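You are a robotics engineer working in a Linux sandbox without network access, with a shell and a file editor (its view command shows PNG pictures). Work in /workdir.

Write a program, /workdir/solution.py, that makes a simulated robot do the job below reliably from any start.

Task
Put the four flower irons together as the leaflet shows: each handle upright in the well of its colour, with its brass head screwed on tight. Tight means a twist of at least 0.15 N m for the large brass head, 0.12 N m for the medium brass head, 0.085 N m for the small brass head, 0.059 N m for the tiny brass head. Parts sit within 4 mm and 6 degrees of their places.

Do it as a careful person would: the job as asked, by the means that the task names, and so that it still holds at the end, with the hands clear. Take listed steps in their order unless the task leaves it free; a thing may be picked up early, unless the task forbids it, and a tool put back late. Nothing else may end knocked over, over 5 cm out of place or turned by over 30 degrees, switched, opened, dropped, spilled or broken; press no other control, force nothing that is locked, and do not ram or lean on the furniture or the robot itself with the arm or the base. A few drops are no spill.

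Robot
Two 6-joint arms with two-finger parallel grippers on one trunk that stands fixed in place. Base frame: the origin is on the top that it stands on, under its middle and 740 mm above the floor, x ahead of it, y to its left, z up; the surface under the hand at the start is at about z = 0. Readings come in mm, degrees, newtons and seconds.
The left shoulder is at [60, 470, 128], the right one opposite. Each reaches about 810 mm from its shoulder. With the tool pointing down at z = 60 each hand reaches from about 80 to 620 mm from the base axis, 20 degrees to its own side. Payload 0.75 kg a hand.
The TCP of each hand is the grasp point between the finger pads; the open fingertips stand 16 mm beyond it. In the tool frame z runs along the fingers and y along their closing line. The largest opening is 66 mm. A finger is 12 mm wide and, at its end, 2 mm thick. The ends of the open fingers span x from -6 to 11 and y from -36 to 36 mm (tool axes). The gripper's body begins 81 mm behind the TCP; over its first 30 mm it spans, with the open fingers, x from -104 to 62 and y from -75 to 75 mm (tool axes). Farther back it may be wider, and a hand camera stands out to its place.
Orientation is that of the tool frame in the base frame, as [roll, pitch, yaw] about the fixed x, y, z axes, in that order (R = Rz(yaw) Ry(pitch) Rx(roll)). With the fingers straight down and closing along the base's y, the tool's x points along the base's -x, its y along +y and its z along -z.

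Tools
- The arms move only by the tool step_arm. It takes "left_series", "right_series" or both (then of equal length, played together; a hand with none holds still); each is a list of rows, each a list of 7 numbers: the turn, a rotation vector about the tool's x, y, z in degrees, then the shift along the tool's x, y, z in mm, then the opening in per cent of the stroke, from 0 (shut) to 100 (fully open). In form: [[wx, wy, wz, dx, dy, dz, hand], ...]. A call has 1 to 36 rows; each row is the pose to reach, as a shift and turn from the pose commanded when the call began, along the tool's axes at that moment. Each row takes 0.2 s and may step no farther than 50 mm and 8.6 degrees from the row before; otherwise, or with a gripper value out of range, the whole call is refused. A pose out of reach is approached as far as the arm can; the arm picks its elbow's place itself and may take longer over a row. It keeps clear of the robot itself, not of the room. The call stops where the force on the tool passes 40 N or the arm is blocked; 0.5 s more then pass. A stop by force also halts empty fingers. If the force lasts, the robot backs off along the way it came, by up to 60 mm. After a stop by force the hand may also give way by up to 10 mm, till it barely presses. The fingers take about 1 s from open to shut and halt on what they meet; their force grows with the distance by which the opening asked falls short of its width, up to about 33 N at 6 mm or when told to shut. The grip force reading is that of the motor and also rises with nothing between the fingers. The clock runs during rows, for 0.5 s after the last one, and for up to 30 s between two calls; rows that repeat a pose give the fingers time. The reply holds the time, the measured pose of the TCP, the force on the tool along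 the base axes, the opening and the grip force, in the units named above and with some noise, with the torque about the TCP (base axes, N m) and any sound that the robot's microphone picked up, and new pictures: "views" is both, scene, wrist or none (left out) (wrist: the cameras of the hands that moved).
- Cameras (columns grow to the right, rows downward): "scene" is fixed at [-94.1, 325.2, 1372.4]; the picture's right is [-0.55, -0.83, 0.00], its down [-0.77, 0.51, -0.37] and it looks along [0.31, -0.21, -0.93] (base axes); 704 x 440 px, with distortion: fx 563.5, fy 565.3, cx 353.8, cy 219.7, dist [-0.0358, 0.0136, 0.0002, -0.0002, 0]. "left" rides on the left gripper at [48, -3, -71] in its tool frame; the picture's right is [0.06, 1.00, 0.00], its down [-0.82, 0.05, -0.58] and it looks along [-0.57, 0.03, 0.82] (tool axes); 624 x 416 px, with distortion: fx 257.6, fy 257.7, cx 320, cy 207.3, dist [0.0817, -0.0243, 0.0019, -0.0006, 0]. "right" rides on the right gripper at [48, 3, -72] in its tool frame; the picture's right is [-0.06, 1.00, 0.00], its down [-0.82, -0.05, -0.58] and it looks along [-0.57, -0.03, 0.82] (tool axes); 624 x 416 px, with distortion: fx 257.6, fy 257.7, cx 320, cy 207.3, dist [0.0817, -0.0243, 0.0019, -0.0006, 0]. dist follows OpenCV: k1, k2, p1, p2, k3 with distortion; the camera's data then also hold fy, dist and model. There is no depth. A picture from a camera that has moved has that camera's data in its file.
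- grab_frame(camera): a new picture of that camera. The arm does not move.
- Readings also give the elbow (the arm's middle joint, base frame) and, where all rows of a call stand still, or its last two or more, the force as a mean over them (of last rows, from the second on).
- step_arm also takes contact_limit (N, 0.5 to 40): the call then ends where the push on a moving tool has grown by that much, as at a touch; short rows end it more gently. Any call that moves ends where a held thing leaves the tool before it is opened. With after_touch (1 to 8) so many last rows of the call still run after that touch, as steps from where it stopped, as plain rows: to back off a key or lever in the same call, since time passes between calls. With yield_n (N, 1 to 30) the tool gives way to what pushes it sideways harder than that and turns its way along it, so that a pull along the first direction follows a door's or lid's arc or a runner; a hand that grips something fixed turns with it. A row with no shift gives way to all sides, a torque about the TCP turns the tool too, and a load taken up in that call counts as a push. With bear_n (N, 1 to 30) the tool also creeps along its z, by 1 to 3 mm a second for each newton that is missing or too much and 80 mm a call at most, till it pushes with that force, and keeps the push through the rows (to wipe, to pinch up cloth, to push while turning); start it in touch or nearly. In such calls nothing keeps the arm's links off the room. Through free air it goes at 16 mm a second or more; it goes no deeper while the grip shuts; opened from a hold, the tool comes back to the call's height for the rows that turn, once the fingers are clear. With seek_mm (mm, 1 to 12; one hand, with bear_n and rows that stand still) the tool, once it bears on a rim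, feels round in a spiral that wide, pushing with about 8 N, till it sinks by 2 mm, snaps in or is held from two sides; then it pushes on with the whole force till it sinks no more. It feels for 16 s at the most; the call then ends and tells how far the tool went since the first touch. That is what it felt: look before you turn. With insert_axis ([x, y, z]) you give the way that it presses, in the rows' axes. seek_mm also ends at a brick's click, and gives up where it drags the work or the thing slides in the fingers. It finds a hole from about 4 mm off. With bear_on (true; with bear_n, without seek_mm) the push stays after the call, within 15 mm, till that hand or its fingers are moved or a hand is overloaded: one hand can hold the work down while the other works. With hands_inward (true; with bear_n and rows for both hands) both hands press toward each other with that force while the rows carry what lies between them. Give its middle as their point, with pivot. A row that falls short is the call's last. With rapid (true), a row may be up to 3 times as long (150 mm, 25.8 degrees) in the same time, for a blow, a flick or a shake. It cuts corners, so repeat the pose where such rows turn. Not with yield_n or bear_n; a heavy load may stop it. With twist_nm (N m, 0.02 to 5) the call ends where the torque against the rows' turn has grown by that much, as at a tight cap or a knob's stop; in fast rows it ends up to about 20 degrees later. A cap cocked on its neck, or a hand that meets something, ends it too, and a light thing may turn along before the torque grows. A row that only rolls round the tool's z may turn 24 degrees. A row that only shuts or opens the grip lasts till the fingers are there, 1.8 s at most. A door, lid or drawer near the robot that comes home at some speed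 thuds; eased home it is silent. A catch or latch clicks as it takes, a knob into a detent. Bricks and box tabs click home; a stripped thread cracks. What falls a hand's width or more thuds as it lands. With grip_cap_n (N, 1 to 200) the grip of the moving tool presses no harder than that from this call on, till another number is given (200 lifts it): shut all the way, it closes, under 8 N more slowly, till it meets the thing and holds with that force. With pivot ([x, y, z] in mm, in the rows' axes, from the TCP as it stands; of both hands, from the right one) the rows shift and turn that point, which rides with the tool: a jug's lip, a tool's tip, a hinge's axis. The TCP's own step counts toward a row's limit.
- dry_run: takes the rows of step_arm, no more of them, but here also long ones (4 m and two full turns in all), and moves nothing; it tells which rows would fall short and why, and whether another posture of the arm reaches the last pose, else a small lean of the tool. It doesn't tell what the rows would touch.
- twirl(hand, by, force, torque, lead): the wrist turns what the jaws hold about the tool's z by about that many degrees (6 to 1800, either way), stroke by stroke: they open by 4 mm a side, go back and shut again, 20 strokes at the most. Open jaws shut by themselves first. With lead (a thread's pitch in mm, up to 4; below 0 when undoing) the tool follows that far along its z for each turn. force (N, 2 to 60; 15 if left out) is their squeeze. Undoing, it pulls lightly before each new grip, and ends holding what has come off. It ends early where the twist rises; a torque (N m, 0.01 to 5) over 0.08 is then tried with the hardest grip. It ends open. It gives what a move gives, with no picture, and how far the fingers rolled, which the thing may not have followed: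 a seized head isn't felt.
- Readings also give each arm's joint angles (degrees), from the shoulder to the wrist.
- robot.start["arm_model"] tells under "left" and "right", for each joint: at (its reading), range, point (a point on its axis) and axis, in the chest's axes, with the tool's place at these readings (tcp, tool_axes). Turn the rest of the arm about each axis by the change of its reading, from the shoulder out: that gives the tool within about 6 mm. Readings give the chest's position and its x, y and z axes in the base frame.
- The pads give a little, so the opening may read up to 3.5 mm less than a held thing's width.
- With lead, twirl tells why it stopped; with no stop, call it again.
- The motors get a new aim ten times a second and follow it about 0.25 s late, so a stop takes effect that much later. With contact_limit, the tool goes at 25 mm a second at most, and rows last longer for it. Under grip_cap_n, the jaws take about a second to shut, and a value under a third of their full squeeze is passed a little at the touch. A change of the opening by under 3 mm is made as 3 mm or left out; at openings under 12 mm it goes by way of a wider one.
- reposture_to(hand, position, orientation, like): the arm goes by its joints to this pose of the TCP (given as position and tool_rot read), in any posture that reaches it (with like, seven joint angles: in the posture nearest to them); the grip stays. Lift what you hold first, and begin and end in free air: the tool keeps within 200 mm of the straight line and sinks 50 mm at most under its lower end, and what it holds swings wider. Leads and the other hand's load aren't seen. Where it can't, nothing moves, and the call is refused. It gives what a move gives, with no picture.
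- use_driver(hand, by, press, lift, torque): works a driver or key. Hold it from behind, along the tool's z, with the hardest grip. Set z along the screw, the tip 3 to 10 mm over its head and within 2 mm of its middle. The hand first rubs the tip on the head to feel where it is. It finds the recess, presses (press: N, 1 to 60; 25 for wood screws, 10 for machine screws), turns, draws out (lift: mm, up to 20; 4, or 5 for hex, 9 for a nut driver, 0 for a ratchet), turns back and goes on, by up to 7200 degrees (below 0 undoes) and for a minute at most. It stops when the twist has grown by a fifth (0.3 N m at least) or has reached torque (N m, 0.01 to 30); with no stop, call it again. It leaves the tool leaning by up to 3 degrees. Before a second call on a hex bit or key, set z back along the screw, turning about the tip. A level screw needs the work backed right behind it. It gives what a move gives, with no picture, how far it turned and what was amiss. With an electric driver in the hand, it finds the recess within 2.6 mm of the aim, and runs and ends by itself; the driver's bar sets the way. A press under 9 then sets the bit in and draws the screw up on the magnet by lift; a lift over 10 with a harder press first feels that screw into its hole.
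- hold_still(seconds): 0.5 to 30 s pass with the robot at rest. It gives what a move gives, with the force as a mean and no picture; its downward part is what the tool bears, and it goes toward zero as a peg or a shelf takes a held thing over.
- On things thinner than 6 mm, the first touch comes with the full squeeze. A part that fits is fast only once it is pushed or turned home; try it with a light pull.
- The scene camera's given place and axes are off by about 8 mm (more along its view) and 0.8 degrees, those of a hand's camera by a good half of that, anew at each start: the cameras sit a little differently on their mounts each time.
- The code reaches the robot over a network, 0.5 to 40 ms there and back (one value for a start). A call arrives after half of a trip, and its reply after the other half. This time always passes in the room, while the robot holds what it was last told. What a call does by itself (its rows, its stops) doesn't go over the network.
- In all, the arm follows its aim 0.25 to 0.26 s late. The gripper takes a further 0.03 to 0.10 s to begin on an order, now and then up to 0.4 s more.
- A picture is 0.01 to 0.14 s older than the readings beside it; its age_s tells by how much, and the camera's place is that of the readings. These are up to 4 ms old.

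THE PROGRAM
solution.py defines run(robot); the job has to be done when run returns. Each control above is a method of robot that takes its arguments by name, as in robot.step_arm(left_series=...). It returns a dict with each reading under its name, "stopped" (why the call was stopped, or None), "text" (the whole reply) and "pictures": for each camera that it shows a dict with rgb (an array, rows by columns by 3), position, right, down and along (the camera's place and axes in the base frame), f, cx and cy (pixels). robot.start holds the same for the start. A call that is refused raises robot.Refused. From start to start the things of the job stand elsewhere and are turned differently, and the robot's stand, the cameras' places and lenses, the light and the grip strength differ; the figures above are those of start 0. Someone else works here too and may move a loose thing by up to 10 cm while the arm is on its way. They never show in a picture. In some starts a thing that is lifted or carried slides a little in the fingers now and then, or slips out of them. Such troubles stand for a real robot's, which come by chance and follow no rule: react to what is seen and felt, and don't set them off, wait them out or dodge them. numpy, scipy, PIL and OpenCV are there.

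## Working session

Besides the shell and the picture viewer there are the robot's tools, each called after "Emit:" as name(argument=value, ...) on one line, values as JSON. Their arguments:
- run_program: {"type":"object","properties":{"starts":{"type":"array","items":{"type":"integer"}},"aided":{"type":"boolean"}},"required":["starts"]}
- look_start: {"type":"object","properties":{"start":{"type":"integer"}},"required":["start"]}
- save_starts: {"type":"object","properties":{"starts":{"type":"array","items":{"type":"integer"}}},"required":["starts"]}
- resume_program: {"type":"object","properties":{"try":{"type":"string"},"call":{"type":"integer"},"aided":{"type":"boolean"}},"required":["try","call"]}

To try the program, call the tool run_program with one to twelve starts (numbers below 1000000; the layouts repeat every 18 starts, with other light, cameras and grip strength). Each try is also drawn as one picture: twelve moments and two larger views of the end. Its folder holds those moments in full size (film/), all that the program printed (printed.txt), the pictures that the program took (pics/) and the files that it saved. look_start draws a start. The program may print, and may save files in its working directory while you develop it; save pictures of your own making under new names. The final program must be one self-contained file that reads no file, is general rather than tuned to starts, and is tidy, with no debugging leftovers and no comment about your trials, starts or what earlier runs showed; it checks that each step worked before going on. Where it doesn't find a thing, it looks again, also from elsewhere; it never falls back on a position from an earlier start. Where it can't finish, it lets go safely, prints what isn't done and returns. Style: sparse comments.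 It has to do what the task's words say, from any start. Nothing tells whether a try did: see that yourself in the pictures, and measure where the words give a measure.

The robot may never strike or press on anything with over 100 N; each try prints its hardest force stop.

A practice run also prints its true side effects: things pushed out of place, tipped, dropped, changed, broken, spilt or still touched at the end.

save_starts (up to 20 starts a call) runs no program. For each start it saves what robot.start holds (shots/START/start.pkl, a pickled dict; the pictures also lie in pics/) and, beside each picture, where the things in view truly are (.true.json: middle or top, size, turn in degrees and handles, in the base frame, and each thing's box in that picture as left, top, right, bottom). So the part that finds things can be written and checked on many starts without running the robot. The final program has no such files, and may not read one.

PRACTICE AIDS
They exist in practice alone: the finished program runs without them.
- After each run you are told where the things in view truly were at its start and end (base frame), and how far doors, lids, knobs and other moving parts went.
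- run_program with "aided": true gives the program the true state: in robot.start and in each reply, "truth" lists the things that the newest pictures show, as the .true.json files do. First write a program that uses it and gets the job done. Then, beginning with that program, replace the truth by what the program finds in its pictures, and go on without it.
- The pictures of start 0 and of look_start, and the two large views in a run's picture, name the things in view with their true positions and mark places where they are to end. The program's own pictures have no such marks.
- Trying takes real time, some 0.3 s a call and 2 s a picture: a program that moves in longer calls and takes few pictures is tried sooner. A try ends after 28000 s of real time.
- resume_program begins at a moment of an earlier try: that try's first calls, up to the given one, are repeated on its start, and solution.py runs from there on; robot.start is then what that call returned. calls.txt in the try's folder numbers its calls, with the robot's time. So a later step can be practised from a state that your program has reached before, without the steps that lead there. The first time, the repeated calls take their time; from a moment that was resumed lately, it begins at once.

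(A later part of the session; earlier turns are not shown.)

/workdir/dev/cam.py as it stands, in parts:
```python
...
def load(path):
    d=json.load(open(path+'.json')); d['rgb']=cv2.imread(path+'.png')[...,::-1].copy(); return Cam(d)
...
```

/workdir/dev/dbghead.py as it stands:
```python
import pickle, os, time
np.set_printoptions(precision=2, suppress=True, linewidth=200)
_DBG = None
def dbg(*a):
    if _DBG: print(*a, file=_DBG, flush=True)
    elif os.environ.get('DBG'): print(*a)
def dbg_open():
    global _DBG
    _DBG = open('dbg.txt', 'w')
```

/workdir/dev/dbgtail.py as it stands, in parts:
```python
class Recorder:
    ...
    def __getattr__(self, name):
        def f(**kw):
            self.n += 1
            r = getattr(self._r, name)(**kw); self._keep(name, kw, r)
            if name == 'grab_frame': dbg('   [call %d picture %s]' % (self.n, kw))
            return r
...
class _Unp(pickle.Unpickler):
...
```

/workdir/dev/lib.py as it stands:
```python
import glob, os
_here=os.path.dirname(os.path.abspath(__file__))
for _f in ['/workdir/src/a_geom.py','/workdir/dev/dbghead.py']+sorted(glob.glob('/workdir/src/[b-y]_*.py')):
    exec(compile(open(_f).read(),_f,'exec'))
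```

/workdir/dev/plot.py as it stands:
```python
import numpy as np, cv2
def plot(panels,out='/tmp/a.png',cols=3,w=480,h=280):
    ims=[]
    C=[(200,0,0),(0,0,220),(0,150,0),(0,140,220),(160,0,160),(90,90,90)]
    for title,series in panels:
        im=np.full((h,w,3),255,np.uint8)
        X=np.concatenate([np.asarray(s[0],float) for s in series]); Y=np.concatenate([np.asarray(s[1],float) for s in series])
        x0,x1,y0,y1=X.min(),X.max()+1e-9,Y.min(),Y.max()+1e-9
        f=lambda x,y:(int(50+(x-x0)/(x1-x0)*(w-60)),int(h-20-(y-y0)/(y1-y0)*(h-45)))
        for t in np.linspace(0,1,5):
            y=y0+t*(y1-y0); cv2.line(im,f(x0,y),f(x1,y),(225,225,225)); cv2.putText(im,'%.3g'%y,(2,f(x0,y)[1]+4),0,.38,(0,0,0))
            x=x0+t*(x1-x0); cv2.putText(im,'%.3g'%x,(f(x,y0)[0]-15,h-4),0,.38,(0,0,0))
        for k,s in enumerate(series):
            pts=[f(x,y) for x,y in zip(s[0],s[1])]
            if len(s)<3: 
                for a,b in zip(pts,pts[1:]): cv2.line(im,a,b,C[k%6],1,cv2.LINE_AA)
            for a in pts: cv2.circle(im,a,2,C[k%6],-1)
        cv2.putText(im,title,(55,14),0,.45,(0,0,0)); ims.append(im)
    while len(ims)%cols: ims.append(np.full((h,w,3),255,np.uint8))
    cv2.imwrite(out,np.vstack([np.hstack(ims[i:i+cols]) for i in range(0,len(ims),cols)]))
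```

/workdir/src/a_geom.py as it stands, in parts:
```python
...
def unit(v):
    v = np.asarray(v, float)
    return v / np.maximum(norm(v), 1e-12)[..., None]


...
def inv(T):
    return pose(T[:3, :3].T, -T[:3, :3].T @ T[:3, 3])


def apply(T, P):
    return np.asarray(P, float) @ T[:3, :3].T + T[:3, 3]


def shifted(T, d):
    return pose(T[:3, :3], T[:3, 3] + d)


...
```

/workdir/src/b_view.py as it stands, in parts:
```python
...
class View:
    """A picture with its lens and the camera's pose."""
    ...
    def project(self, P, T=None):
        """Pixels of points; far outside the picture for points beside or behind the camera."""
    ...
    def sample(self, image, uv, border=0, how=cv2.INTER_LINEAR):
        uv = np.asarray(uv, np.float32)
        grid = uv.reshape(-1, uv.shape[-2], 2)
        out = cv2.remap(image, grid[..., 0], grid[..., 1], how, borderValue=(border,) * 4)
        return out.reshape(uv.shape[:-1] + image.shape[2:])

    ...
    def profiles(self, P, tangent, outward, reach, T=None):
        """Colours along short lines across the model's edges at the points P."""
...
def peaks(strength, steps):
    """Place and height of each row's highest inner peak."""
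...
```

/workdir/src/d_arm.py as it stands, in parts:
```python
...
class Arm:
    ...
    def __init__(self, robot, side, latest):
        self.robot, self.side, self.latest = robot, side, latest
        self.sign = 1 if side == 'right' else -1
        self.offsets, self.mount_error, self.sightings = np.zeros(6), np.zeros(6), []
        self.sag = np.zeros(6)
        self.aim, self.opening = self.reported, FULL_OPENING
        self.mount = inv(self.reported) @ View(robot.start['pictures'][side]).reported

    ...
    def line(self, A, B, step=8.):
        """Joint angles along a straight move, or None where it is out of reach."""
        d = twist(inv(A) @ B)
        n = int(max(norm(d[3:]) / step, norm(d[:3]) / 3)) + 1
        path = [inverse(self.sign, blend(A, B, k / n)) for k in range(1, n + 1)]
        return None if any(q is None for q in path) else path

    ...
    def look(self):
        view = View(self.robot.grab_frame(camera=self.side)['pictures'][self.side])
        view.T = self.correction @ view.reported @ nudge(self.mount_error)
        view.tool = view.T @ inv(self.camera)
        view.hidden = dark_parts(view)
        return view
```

```bash
cd /workdir; d=$(ls -d runs/* | tail -1); ls $d; grep -E "calib|skip|no sight|checkp" $d/dbg.txt; tail -32 $d/dbg.txt | cut -c1-150
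```

```text
calls.txt
ck_cal_24.pkl
dbg.txt
film
film.png
pics
printed.txt
rec.pkl
solution.py
skip 0 -10
skip 45 -20
skip 90 -15
skip 0 -10
skip 45 -20
skip 90 -15
skip -35 0
skip 130 -10
calibrated [341.07  19.41  -0.03] rms 0.8230191898276528 max 1.9821220303146663 [-1.39  0.    0.15  2.84 -1.2  -1.06  0.26  0.01  0.02  4.65  5.85 -0.25] [-1.02  0.16 -0.43  1.95 -0.73 -0.16 -0.11  0.27  0.21 -4.36  0.81  9.04]
=== checkpoint cal call 24
   right 15 rows at [ 296.01 -431.74  249.81] lag [-2.87 -1.53 -6.13] F [-0.7  0.4 -1.3] w 65.8 0.0 t 71.8  
   left 16 rows at [246.03 167.1  192.29] lag [ 0.58 -0.45  4.7 ] F [1.3 0.3 3.3] w 66.1 0.0 t 75.5  
   right 27 rows at [247.88 -95.99 119.82] lag [ 1.25 -3.47  1.55] F [-3.2 -4.8 -0.3] w 65.8 0.0 t 81.5  
   [call 49 picture {'camera': 'left'}]
   right 15 rows at [249.73 -97.8  120.63] lag [-0.42  2.27 -3.29] F [ 1.8  4.2 -1.1] w 65.8 0.0 t 85.0  
   [call 51 picture {'camera': 'left'}]
   right 15 rows at [ 250.97 -102.22  120.16] lag [ 0.09  0.64 -3.51] F [ 1.5  4.  -0.1] w 65.8 0.1 t 88.5  
   [call 53 picture {'camera': 'left'}]
   right 11 rows at [ 299.19 -428.77  252.66] lag [2.   0.9  0.56] F [3.3 1.2 1.2] w 65.8 0.0 t 91.3  
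   left 21 rows at [408.5  320.45 126.77] lag [-2.74 -1.56 -0.74] F [-5.3  1.3 -1.8] w 66.1 0.0 t 96.0  
   [call 56 picture {'camera': 'left'}]
   left 4 rows at [409.38 320.01  91.03] lag [-3.68 -1.31  0.17] F [-5.3  1.5 -1.2] w 66.1 0.0 t 97.4  
   [call 58 picture {'camera': 'left'}]
   left 15 rows at [383.09 319.18 112.64] lag [ 1.39 -0.12 -2.73] F [ 5.3 -1.9  0.7] w 66.1 0.1 t 100.9  
   [call 60 picture {'camera': 'left'}]
   left 27 rows at [408.91 359.63 108.93] lag [-3.04 -2.38 -0.26] F [-4.3  1.5  0.2] w 66.1 0.0 t 106.9  
   [call 62 picture {'camera': 'left'}]
   left 13 rows at [500.07 359.55 118.76] lag [-2.05 -2.8  -1.9 ] F [-5.8  0.7 -0.9] w 66.1 0.0 t 110.0  
   [call 64 picture {'camera': 'left'}]
   right 3 rows at [ 298.42 -429.77  327.42] lag [-0.93 -0.82 -2.43] F [-2.9  0.5 -3.4] w 65.8 0.0 t 111.2  
   right 7 rows at [ 430.32 -363.49  156.03] lag [-0.96 -1.23  4.5 ] F [-4.6 -2.1 -0.9] w 65.8 0.1 t 113.1  
   right 7 rows at [ 426.76 -363.84   67.29] lag [-1.29  5.44  3.09] F [-0.1 -0.2  1.1] w 65.8 0.0 t 115.0  
   [call 68 picture {'camera': 'right'}]
   right 4 rows at [ 426.29 -370.12  145.21] lag [-3.51 -1.49 -8.04] F [ 0.7 -1.  -2.5] w 65.8 0.0 t 116.3  
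   right 5 rows at [ 416.76 -365.51  148.83] lag [-2.01  0.75 -1.79] F [-5.4 -0.7 -0.9] w 65.8 0.1 t 117.8  
   right 7 rows at [ 418.54 -365.65   72.85] lag [2.39 2.6  3.14] F [0.1 0.  0.3] w 65.8 0.0 t 119.8  
   [call 72 picture {'camera': 'right'}]
   right 4 rows at [ 415.82 -367.87  147.24] lag [ -2.12  -0.09 -10.92] F [ 0.3  1.2 -4. ] w 65.8 0.0 t 121.1  
   right 14 rows at [ 397.03 -177.75  156.5 ] lag [-2.25 -1.5  -0.08] F [-5.1 -4.3 -1.4] w 65.8 0.1 t 124.4  
   right 7 rows at [ 401.23 -177.77   72.53] lag [-1.57  3.99  4.45] F [-0.9 -0.5  1.5] w 65.8 0.0 t 126.3  
   [call 76 picture {'camera': 'right'}]
   right 4 rows at [ 403.78 -181.44  150.38] lag [-0.28  0.03 -8.14] F [ 0.8 -0.1 -1.9] w 65.8 0.1 t 127.7  
```

```bash
cd /workdir; cat >> dev/lib.py <<'EOF'
exec(compile(open('/workdir/dev/dbgtail.py').read(),'dbgtail','exec'))
def records(run):
    out=[]
    with open(run+'/rec.pkl','rb') as f:
        while True:
            try: out.append(pickle.load(f))
            except EOFError: return out
def load_ck(path):
    return _Unp(open(path,'rb')).load()
class FakeRobot:
    def grab_frame(self,camera): return self.reply
def views_of(run, arms):
    """calibrated views of a recorded run: {call: (view, arm side, width, true tool, q)}"""
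    out={}; fr=FakeRobot()
    for n,name,kw,r in records(run):
        if name=='grab_frame':
            if kw['camera']=='scene': out[n]=View(r['pictures']['scene']); continue
            a=arms[kw['camera']=='right']; a.robot=fr; fr.reply=r; v=a.look(); v.side=a.side; v.width=a.width; v.tools=[b.T for b in arms]; v.truth={t['name']:t for t in r.get('truth',[]) or []}; out[n]=v
        elif 'left_position' in r: arms[0].latest.update(r)
    return out
def sheet(ims,cols=2,scale=1,out='/tmp/a.png',flip=False,labels=None):
    o=[]
    for k,im in enumerate(ims):
        im=np.ascontiguousarray(im[::-1,::-1] if flip else im).astype(np.uint8)
        if im.ndim==2: im=np.dstack([im]*3)
        im=cv2.resize(im,None,fx=scale,fy=scale,interpolation=cv2.INTER_CUBIC if scale>1 else cv2.INTER_AREA)
        if labels: cv2.putText(im,str(labels[k]),(3,13),0,.45,(255,255,0),1)
        o.append(im)
    h=max(i.shape[0] for i in o); w=max(i.shape[1] for i in o)
    W=np.zeros((h*((len(o)+cols-1)//cols),w*cols,3),np.uint8)
    for k,i in enumerate(o): W[h*(k//cols):h*(k//cols)+i.shape[0],w*(k%cols):w*(k%cols)+i.shape[1]]=i
    cv2.imwrite(out,W[...,::-1])
EOF
cat > /tmp/t.py <<'EOF'
import sys; sys.path.insert(0,'dev')
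from lib import *
run='runs/007_start0'
(arms,stand),_,_=load_ck(run+'/ck_cal_24.pkl')
V=views_of(run,arms); ks=[k for k in V if k>24]; print([(k,V[k].side,V[k].width) for k in ks])
g=lambda im:(255*(im/255.)**.55)
sheet([g(V[k].rgb) for k in ks[:4]+ks[8:11]],cols=2,labels=ks[:4]+ks[8:11],scale=1.1)
EOF
python3 /tmp/t.py
```

```text
[(27, 'left', 66.1), (29, 'left', 44.0), (31, 'left', 22.1), (33, 'left', 0.0), (38, 'right', 66.1), (40, 'right', 44.0), (42, 'right', 22.1), (44, 'right', 0.0), (49, 'left', 66.1), (51, 'left', 66.1), (53, 'left', 66.1), (56, 'left', 66.1), (58, 'left', 66.1), (60, 'left', 66.1), (62, 'left', 66.1), (64, 'left', 66.1), (68, 'right', 65.8), (72, 'right', 65.8), (76, 'right', 65.8)]
```

View /tmp/a.png

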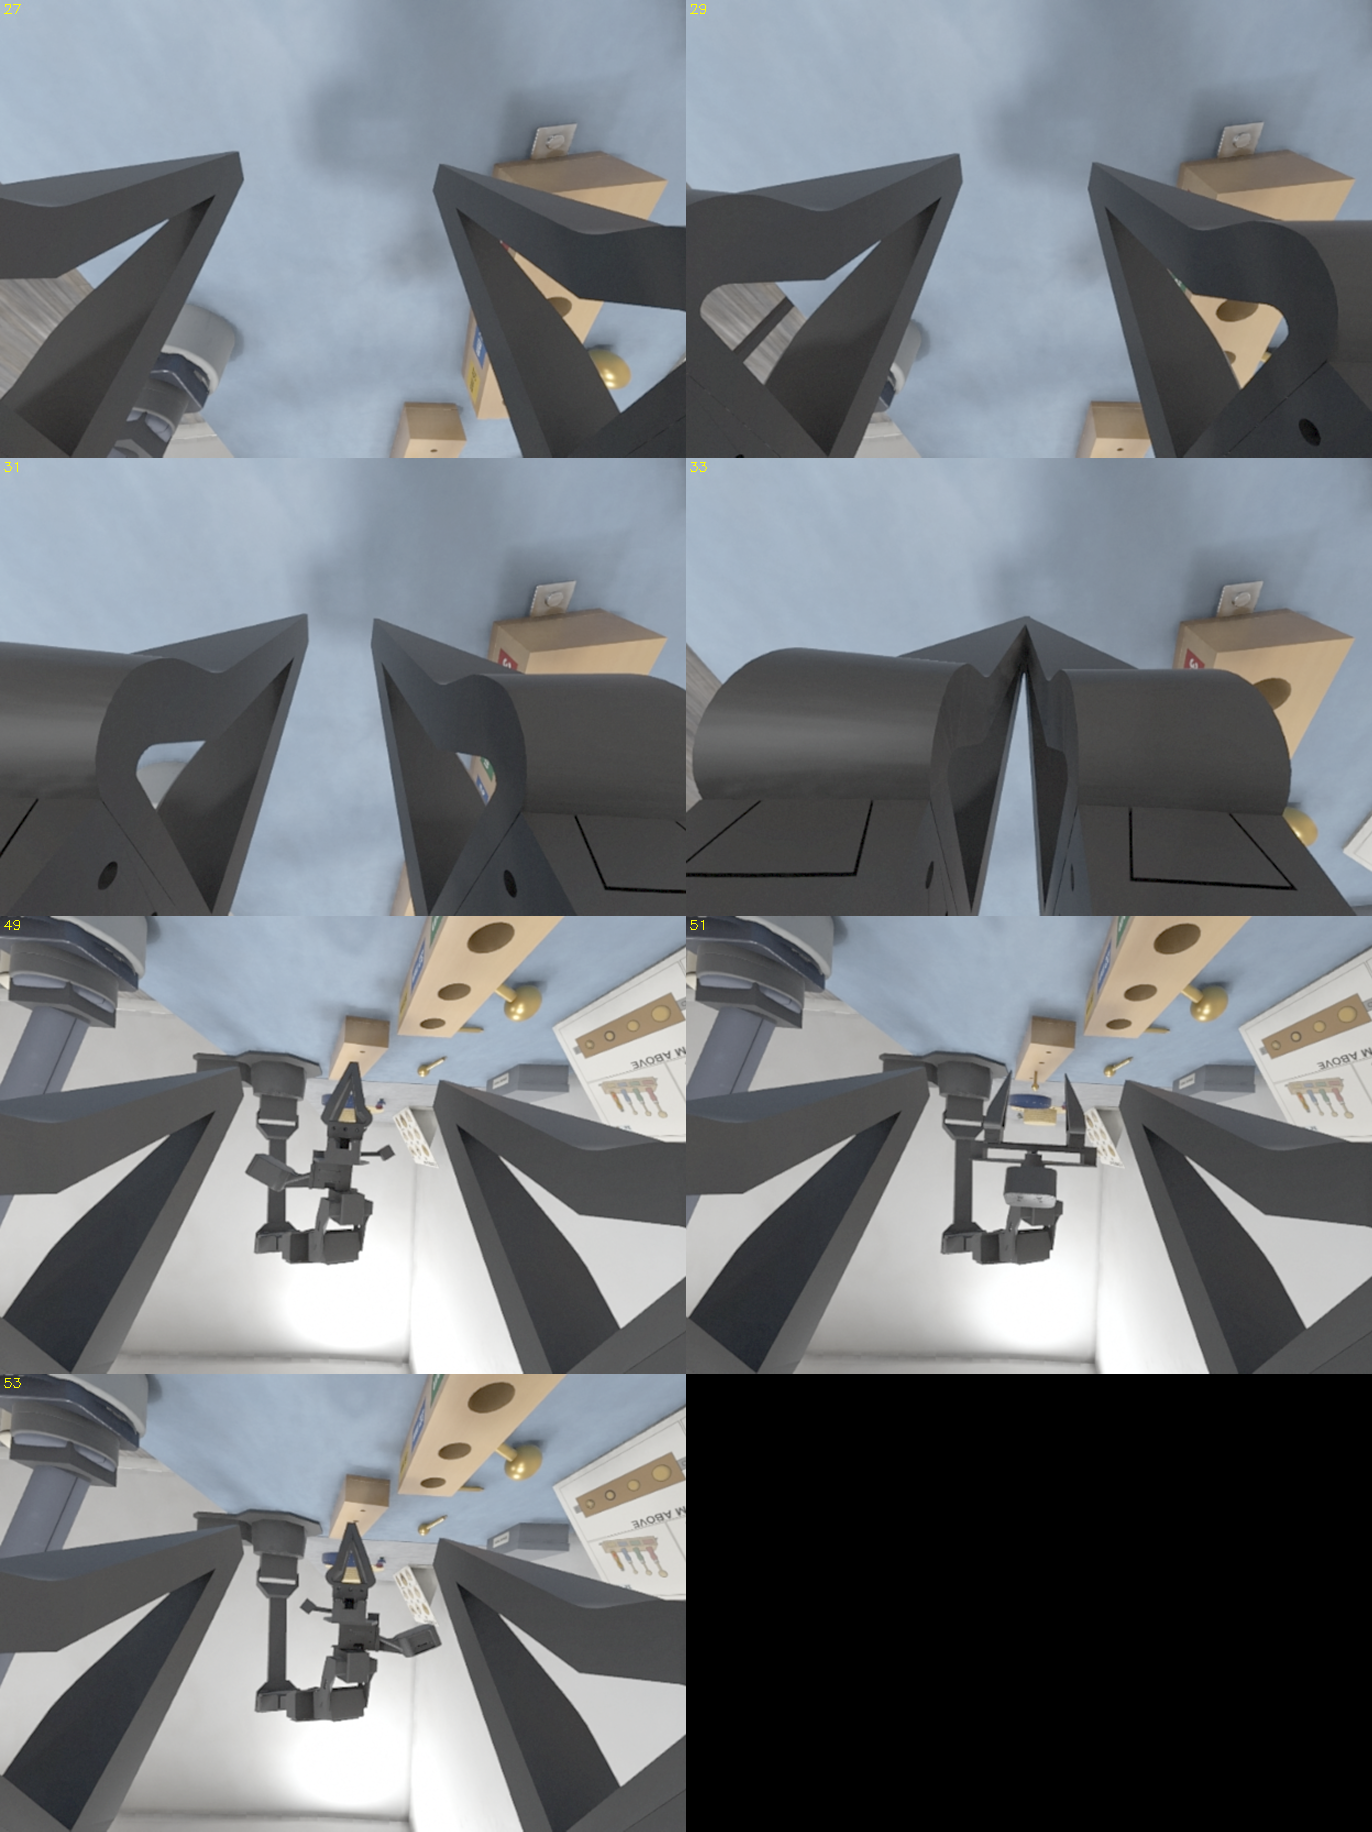

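```bash
cd /workdir; cat > /tmp/t.py <<'EOF'
import sys; sys.path.insert(0,'dev')
from lib import *
run='runs/007_start0'
(arms,stand),_,_=load_ck(run+'/ck_cal_24.pkl')
V=views_of(run,arms)
g=lambda im:(255*(im/255.)**.5)
ims=[]
for k,ax in ((49,0),(51,1),(53,0)):
    v=V[k]; T=v.tools[1]; print(k,apply(inv(T),v.eye))
    a,b=np.meshgrid(np.arange(-140,140,.5),np.arange(-260,40,.5))
    P=np.zeros(a.shape+(3,)); P[...,ax]=a; P[...,2]=b
    im=np.ascontiguousarray(g(v.sample(v.rgb,v.project(apply(T,P)),how=cv2.INTER_CUBIC))).astype(np.uint8)
    for x in range(-120,140,20): cv2.line(im,((x+140)*2,0),((x+140)*2,600),(255,0,0) if x==0 else (255,255,0),1); cv2.putText(im,str(x),((x+140)*2-10,595),0,.35,(255,0,0))
    for z in range(-240,40,20): cv2.line(im,(0,(z+260)*2),(560,(z+260)*2),(255,0,0) if z==0 else (255,255,0),1); cv2.putText(im,str(z),(0,(z+260)*2),0,.35,(255,0,0))
    ims.append(im)
sheet(ims,cols=3)
EOF
python3 /tmp/t.py
```

```text
49 [   5.85 -348.3   -84.28]
51 [-351.67   -1.86  -76.31]
53 [  2.79 355.06 -80.17]
```

View /tmp/a.png

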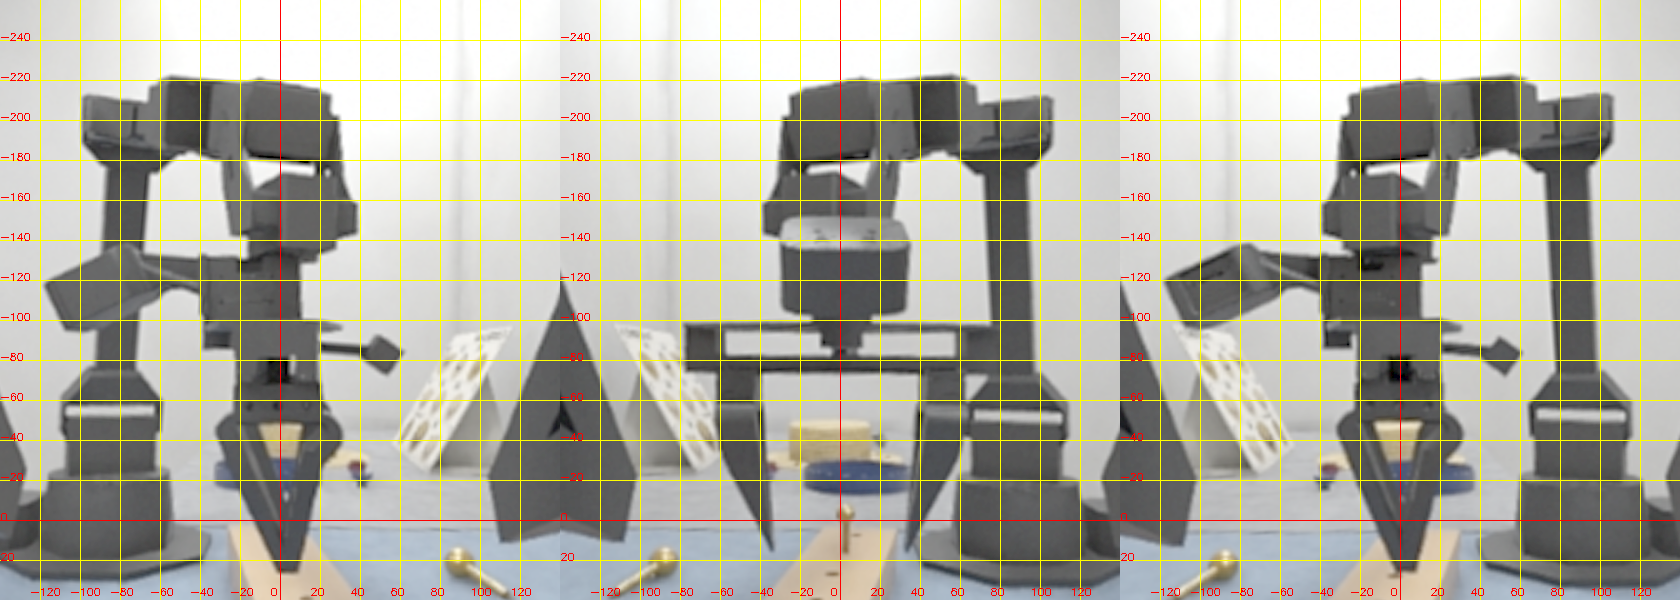

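```bash
cd /workdir; cat > /tmp/t.py <<'EOF'
import sys; sys.path.insert(0,'dev')
from lib import *
from scipy.spatial import ConvexHull
run='runs/007_start0'
(arms,stand),_,_=load_ck(run+'/ck_cal_24.pkl')
V=views_of(run,arms)
# rectify the inner face of each finger (plane y = +-w/2)
g=lambda im:(255*(im/255.)**.45)
ims=[]
for k in (27,38):
  for s in (-1,1):
    v=V[k]; a,b=np.meshgrid(np.arange(-40,40,.2),np.arange(-60,25,.2))
    P=np.stack([a,np.full(a.shape,s*(v.width/2+0.)),b],-1)
    im=np.ascontiguousarray(g(v.sample(v.rgb,v.project(apply(v.tool,P)),how=cv2.INTER_CUBIC))).astype(np.uint8)
    for x in range(-30,40,10): cv2.line(im,((x+40)*5,0),((x+40)*5,600),(255,0,0) if x==0 else (255,255,0),1)
    for z in range(-50,25,10): cv2.line(im,(0,(z+60)*5),(560,(z+60)*5),(255,0,0) if z==0 else (255,255,0),1)
    ims.append(im)
sheet(ims,cols=4)
EOF
python3 /tmp/t.py
```

```text
(no output)
```

View /tmp/a.png

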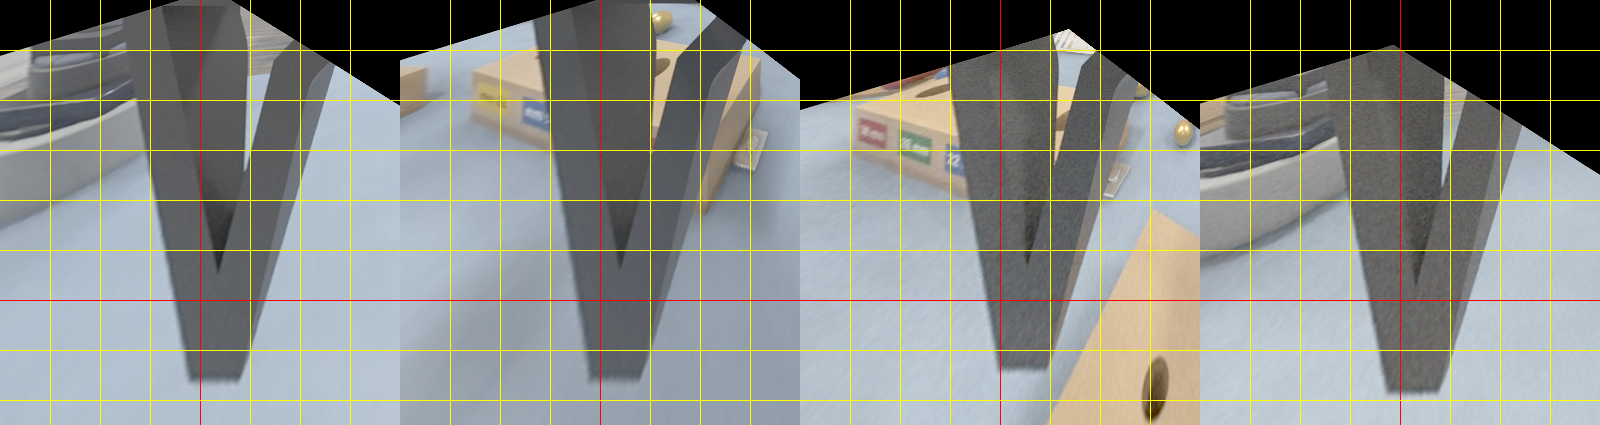

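```bash
cd /workdir; cat > /tmp/t.py <<'EOF'
import sys; sys.path.insert(0,'dev')
from lib import *
run='runs/007_start0'
(arms,stand),_,_=load_ck(run+'/ck_cal_24.pkl')
V=views_of(run,arms)
# lines: A inner -x edge, B outer +x edge, C tip edge ; params: ends
x0=np.array([-2.2,0,-14,4, 7.9,2,22,17, 16,0.])
def lines(x):
    A=([x[0],x[1],16],[x[2],x[3],-40]); B=([x[4],x[5],16],[x[6],x[7],-25]); C=([-2.2,x[9],x[8]],[7.9,x[9],x[8]])
    P=[];T=[];N=[]
    for (a,b),n,ts in ((A,[-1,-.3,0],np.linspace(.05,.9,25)),(B,[1,0,0.3],np.linspace(.05,.8,25)),(C,[0,-1,1],np.linspace(.2,.8,6))):
        a,b=np.array(a),np.array(b)
        for t in ts: P.append(a+t*(b-a));T.append(unit(b-a));N.append(n)
    return np.array(P),np.array(T),np.array(N,float)
ks=[27,29,31,38,40,42]
def place(x,v,s):
    P,T,N=lines(x); m=np.array([1,s,1.]); return (P+[0,v.width/2,0])*m,T*m,N*m
x=np.r_[x0,0,0,0]
def camT(v,x): 
    C=inv(v.tool)@v.T
    return shifted(C,x[10:13]) if v.side=='right' else C
for reach in (10,6,4,2,2):
    M=[]
    for k in ks:
        v=V[k]; v.hidden[:]=0
        for s in (-1,1):
            P,T,N=place(x,v,s); uv,n,steps,col,ok=v.profiles(P,T,N,reach,camT(v,x)); g=(col[:,2:]-col[:,:-2]).sum(-1)
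            off,h=peaks(g,steps[1:-1]); ok&=h>25; M.append((v,s,ok,uv+off[:,None]*n,n))
    f=lambda x:np.concatenate([((v.project(place(x,v,s)[0],camT(v,x))-m)*n).sum(1)[ok] for v,s,ok,m,n in M]+[(x[:10]-x0)*.02,[x[9]*5]])
    r=least_squares(f,x,loss='cauchy',f_scale=reach/4); x=r.x; print(x,np.median(abs(r.fun)),len(r.fun))
ims=[]
for k in (27,31,38,42):
    v=V[k]; im=np.ascontiguousarray((255*(v.rgb/255.)**.5).astype(np.uint8))
    for s in (-1,1):
        for p in v.project(place(x,v,s)[0],camT(v,x)): cv2.circle(im,tuple(np.round(p).astype(int)),1,(255,0,0),-1)
    ims.append(im)
sheet(ims)
EOF
python3 /tmp/t.py
```

```text
[ -1.96  -0.12 -21.73   5.57   7.77   2.55  16.08  25.11  16.03  -0.09  -0.43   1.04  -0.22] 0.17490470919025067 576
[ -1.95  -0.15 -22.91   5.81   8.17   0.1   16.24  18.41  16.03  -0.09  -0.62   1.03  -0.25] 0.25055469289152443 668
[ -1.95  -0.16 -23.04   5.86   8.06   0.88  16.18  19.55  16.09  -0.08  -0.62   1.02  -0.15] 0.2423381702277123 672
[ -1.96  -0.17 -23.43   6.02   8.11   0.77  16.09  19.86  16.14  -0.08  -0.66   1.01  -0.07] 0.2297643358141837 672
[ -1.94  -0.18 -23.4    6.03   8.08   0.88  16.19  19.54  16.14  -0.08  -0.65   1.01  -0.08] 0.22308908944065825 671
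```

View /tmp/a.png

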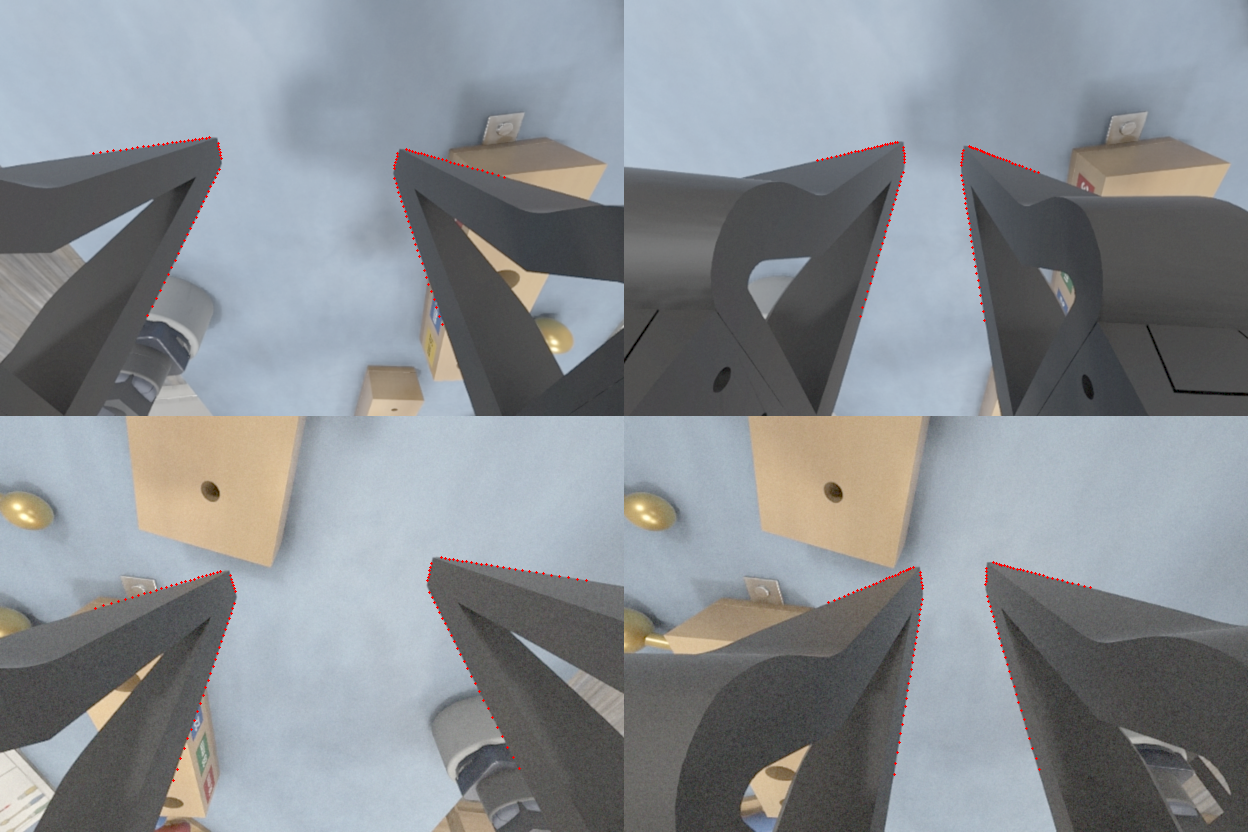

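```bash
cd /workdir && ls -la . src dev runs && cat src/a_geom.py
```

```text
.:
total 64
drwxr-xr-x  9 agent agent  4096 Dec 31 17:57 .
drwxr-xr-x 22 root  root   4096 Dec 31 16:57 ..
drwxr-xr-x  2 agent agent  4096 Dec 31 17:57 __pycache__
drwxr-xr-x  2 agent agent  4096 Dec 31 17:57 dev
drwxr-xr-x  2 agent agent  4096 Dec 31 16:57 pics
drwxr-xr-x  9 agent agent  4096 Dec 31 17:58 runs
drwxr-xr-x 20 agent agent  4096 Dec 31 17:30 shots
-rw-r--r--  1 agent agent 24726 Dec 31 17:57 solution.py
drwxr-xr-x  2 agent agent  4096 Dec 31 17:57 src
drwxr-xr-x  3 agent agent  4096 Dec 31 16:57 start0

dev:
total 72
drwxr-xr-x 2 agent agent 4096 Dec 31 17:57 .
drwxr-xr-x 9 agent agent 4096 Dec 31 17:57 ..
-rw-r--r-- 1 agent agent 1653 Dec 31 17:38 base0.py
-rw-r--r-- 1 agent agent 2462 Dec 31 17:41 base1.py
-rw-r--r-- 1 agent agent 3125 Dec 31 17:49 base2.py
-rwxr-xr-x 1 agent agent  172 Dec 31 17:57 build.sh
-rw-r--r-- 1 agent agent 5733 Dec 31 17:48 calib1.py
-rw-r--r-- 1 agent agent 2727 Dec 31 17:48 calib2.py
-rw-r--r-- 1 agent agent 1735 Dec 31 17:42 cam.py
-rw-r--r-- 1 agent agent  264 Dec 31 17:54 dbghead.py
-rw-r--r-- 1 agent agent 1690 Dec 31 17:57 dbgtail.py
-rw-r--r-- 1 agent agent 1395 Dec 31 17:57 e1.py
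-rw-r--r-- 1 agent agent 1409 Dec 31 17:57 expcal.py
-rw-r--r-- 1 agent agent 1676 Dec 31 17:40 kin.py
-rw-r--r-- 1 agent agent 1871 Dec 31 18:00 lib.py
-rw-r--r-- 1 agent agent  798 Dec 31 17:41 mont.py
-rw-r--r-- 1 agent agent 1240 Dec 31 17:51 plot.py

runs:
total 36
drwxr-xr-x 9 agent agent 4096 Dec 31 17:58 .
drwxr-xr-x 9 agent agent 4096 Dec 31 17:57 ..
drwxr-xr-x 4 agent agent 4096 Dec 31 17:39 002_start0
drwxr-xr-x 4 agent agent 4096 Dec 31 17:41 003_start0
drwxr-xr-x 4 agent agent 4096 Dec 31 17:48 004_start0
drwxr-xr-x 4 agent agent 4096 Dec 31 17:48 004_start2
drwxr-xr-x 4 agent agent 4096 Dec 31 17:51 005_start0
drwxr-xr-x 4 agent agent 4096 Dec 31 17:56 006_start0
drwxr-xr-x 4 agent agent 4096 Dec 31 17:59 007_start0

src:
total 32
drwxr-xr-x 2 agent agent 4096 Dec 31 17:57 .
drwxr-xr-x 9 agent agent 4096 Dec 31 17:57 ..
-rw-r--r-- 1 agent agent 3516 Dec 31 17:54 a_geom.py
-rw-r--r-- 1 agent agent 3978 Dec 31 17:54 b_view.py
-rw-r--r-- 1 agent agent 5968 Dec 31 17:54 c_stand.py
-rw-r--r-- 1 agent agent 6506 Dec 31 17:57 d_arm.py
import cv2
import numpy as np
from scipy.optimize import least_squares
from scipy.spatial.transform import Rotation

# Units: mm, degrees, N. Poses are 4 x 4 matrices in the base frame.
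X, Y, Z = np.eye(3)


class Trouble(Exception):
    """A step that did not work."""


# ---------------------------------------------------------------- geometry

def norm(v):
    return np.linalg.norm(v, axis=-1)


def unit(v):
    v = np.asarray(v, float)
    return v / np.maximum(norm(v), 1e-12)[..., None]


def turn(v):
    return cv2.Rodrigues(np.radians(np.asarray(v, float)))[0]


def rotvec(R):
    return Rotation.from_matrix(R).as_rotvec(degrees=True)


def angle(a, b):
    return np.degrees(np.arccos(np.clip(np.sum(unit(a) * unit(b), -1), -1, 1)))


def pose(R=np.eye(3), p=(0, 0, 0)):
    T = np.eye(4)
    T[:3, :3], T[:3, 3] = R, p
    return T


def inv(T):
    return pose(T[:3, :3].T, -T[:3, :3].T @ T[:3, 3])


def apply(T, P):
    return np.asarray(P, float) @ T[:3, :3].T + T[:3, 3]


def shifted(T, d):
    return pose(T[:3, :3], T[:3, 3] + d)


def nudge(v):
    return pose(turn(v[:3]), v[3:6])


def twist(T):
    return np.r_[rotvec(T[:3, :3]), T[:3, 3]]


def heading(az):
    return np.array([np.cos(np.radians(az)), np.sin(np.radians(az)), 0])


def azimuth(v):
    return np.degrees(np.arctan2(v[1], v[0]))


def tool_axes(az, pitch=0, spin=0):
    """Fingers straight down at pitch 0, level and pointing along az at pitch 90."""
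    return turn(az * Z) @ turn(-pitch * Y) @ np.diag([-1., 1, -1]) @ turn(spin * Z)


def frame(z, y):
    z = unit(z)
    y = unit(y - z * np.dot(y, z))
    return np.stack([np.cross(y, z), y, z], 1)


def swing(a, b):
    """The least rotation that takes direction a to direction b."""
    return turn(unit(np.cross(a, b)) * angle(a, b))


def blend(A, B, t):
    w = rotvec(A[:3, :3].T @ B[:3, :3])
    return pose(A[:3, :3] @ turn(w * t), A[:3, 3] + t * (B[:3, 3] - A[:3, 3]))


def jacobian(fun, x, step=1e-2):
    r = fun(x)
    return r, np.stack([(fun(x + step * e) - r) / step for e in np.eye(len(x))], 1)


# -------------------------------------------------------------- kinematics

UPPER_ARM, FOREARM, HAND, ELBOW_OFFSET = 305.94, 300., 200., 11.31
JOINT_LOW = np.array([-175., -104, 2, -175, -105, -175])
JOINT_HIGH = np.array([175., 70, 178, 175, 126, 175])


def shoulder(sign):
    return np.array([60., -470. * sign, 128.])


def links(sign, q):
    """Elbow, wrist and tool pose; sign is 1 for the right arm, -1 for the left."""
    R = turn(sign * q[0] * Z)
    elbow = shoulder(sign) + UPPER_ARM * (R @ turn((q[1] + ELBOW_OFFSET) * Y))[:, 2]
    R = R @ turn((q[1] + q[2]) * Y)
    wrist = elbow + FOREARM * R[:, 2]
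    R = R @ turn(sign * q[3] * Z) @ turn(q[4] * Y) @ turn(sign * q[5] * Z)
    return elbow, wrist, pose(R, wrist + HAND * R[:, 2])


def forward(sign, q):
    return links(sign, q)[2]


def inverse(sign, T):
    d = T[:3, 3] - HAND * T[:3, 2] - shoulder(sign)
    span = norm(d)
    if not 100 < span < UPPER_ARM + FOREARM - 0.2:
        return None
    bend = np.degrees(np.arccos((span ** 2 - UPPER_ARM ** 2 - FOREARM ** 2) / (2 * UPPER_ARM * FOREARM)))
    lean = angle(d, Z) - np.degrees(np.arccos((UPPER_ARM ** 2 + span ** 2 - FOREARM ** 2) / (2 * UPPER_ARM * span)))
    W = (turn(azimuth(d) * Z) @ turn((lean + bend) * Y)).T @ T[:3, :3]
    return np.array([sign * azimuth(d), lean - ELBOW_OFFSET, bend + ELBOW_OFFSET, sign * azimuth(W[:, 2]),
                     angle(W[:, 2], Z), sign * azimuth([-W[2, 0], W[2, 1]])])
```

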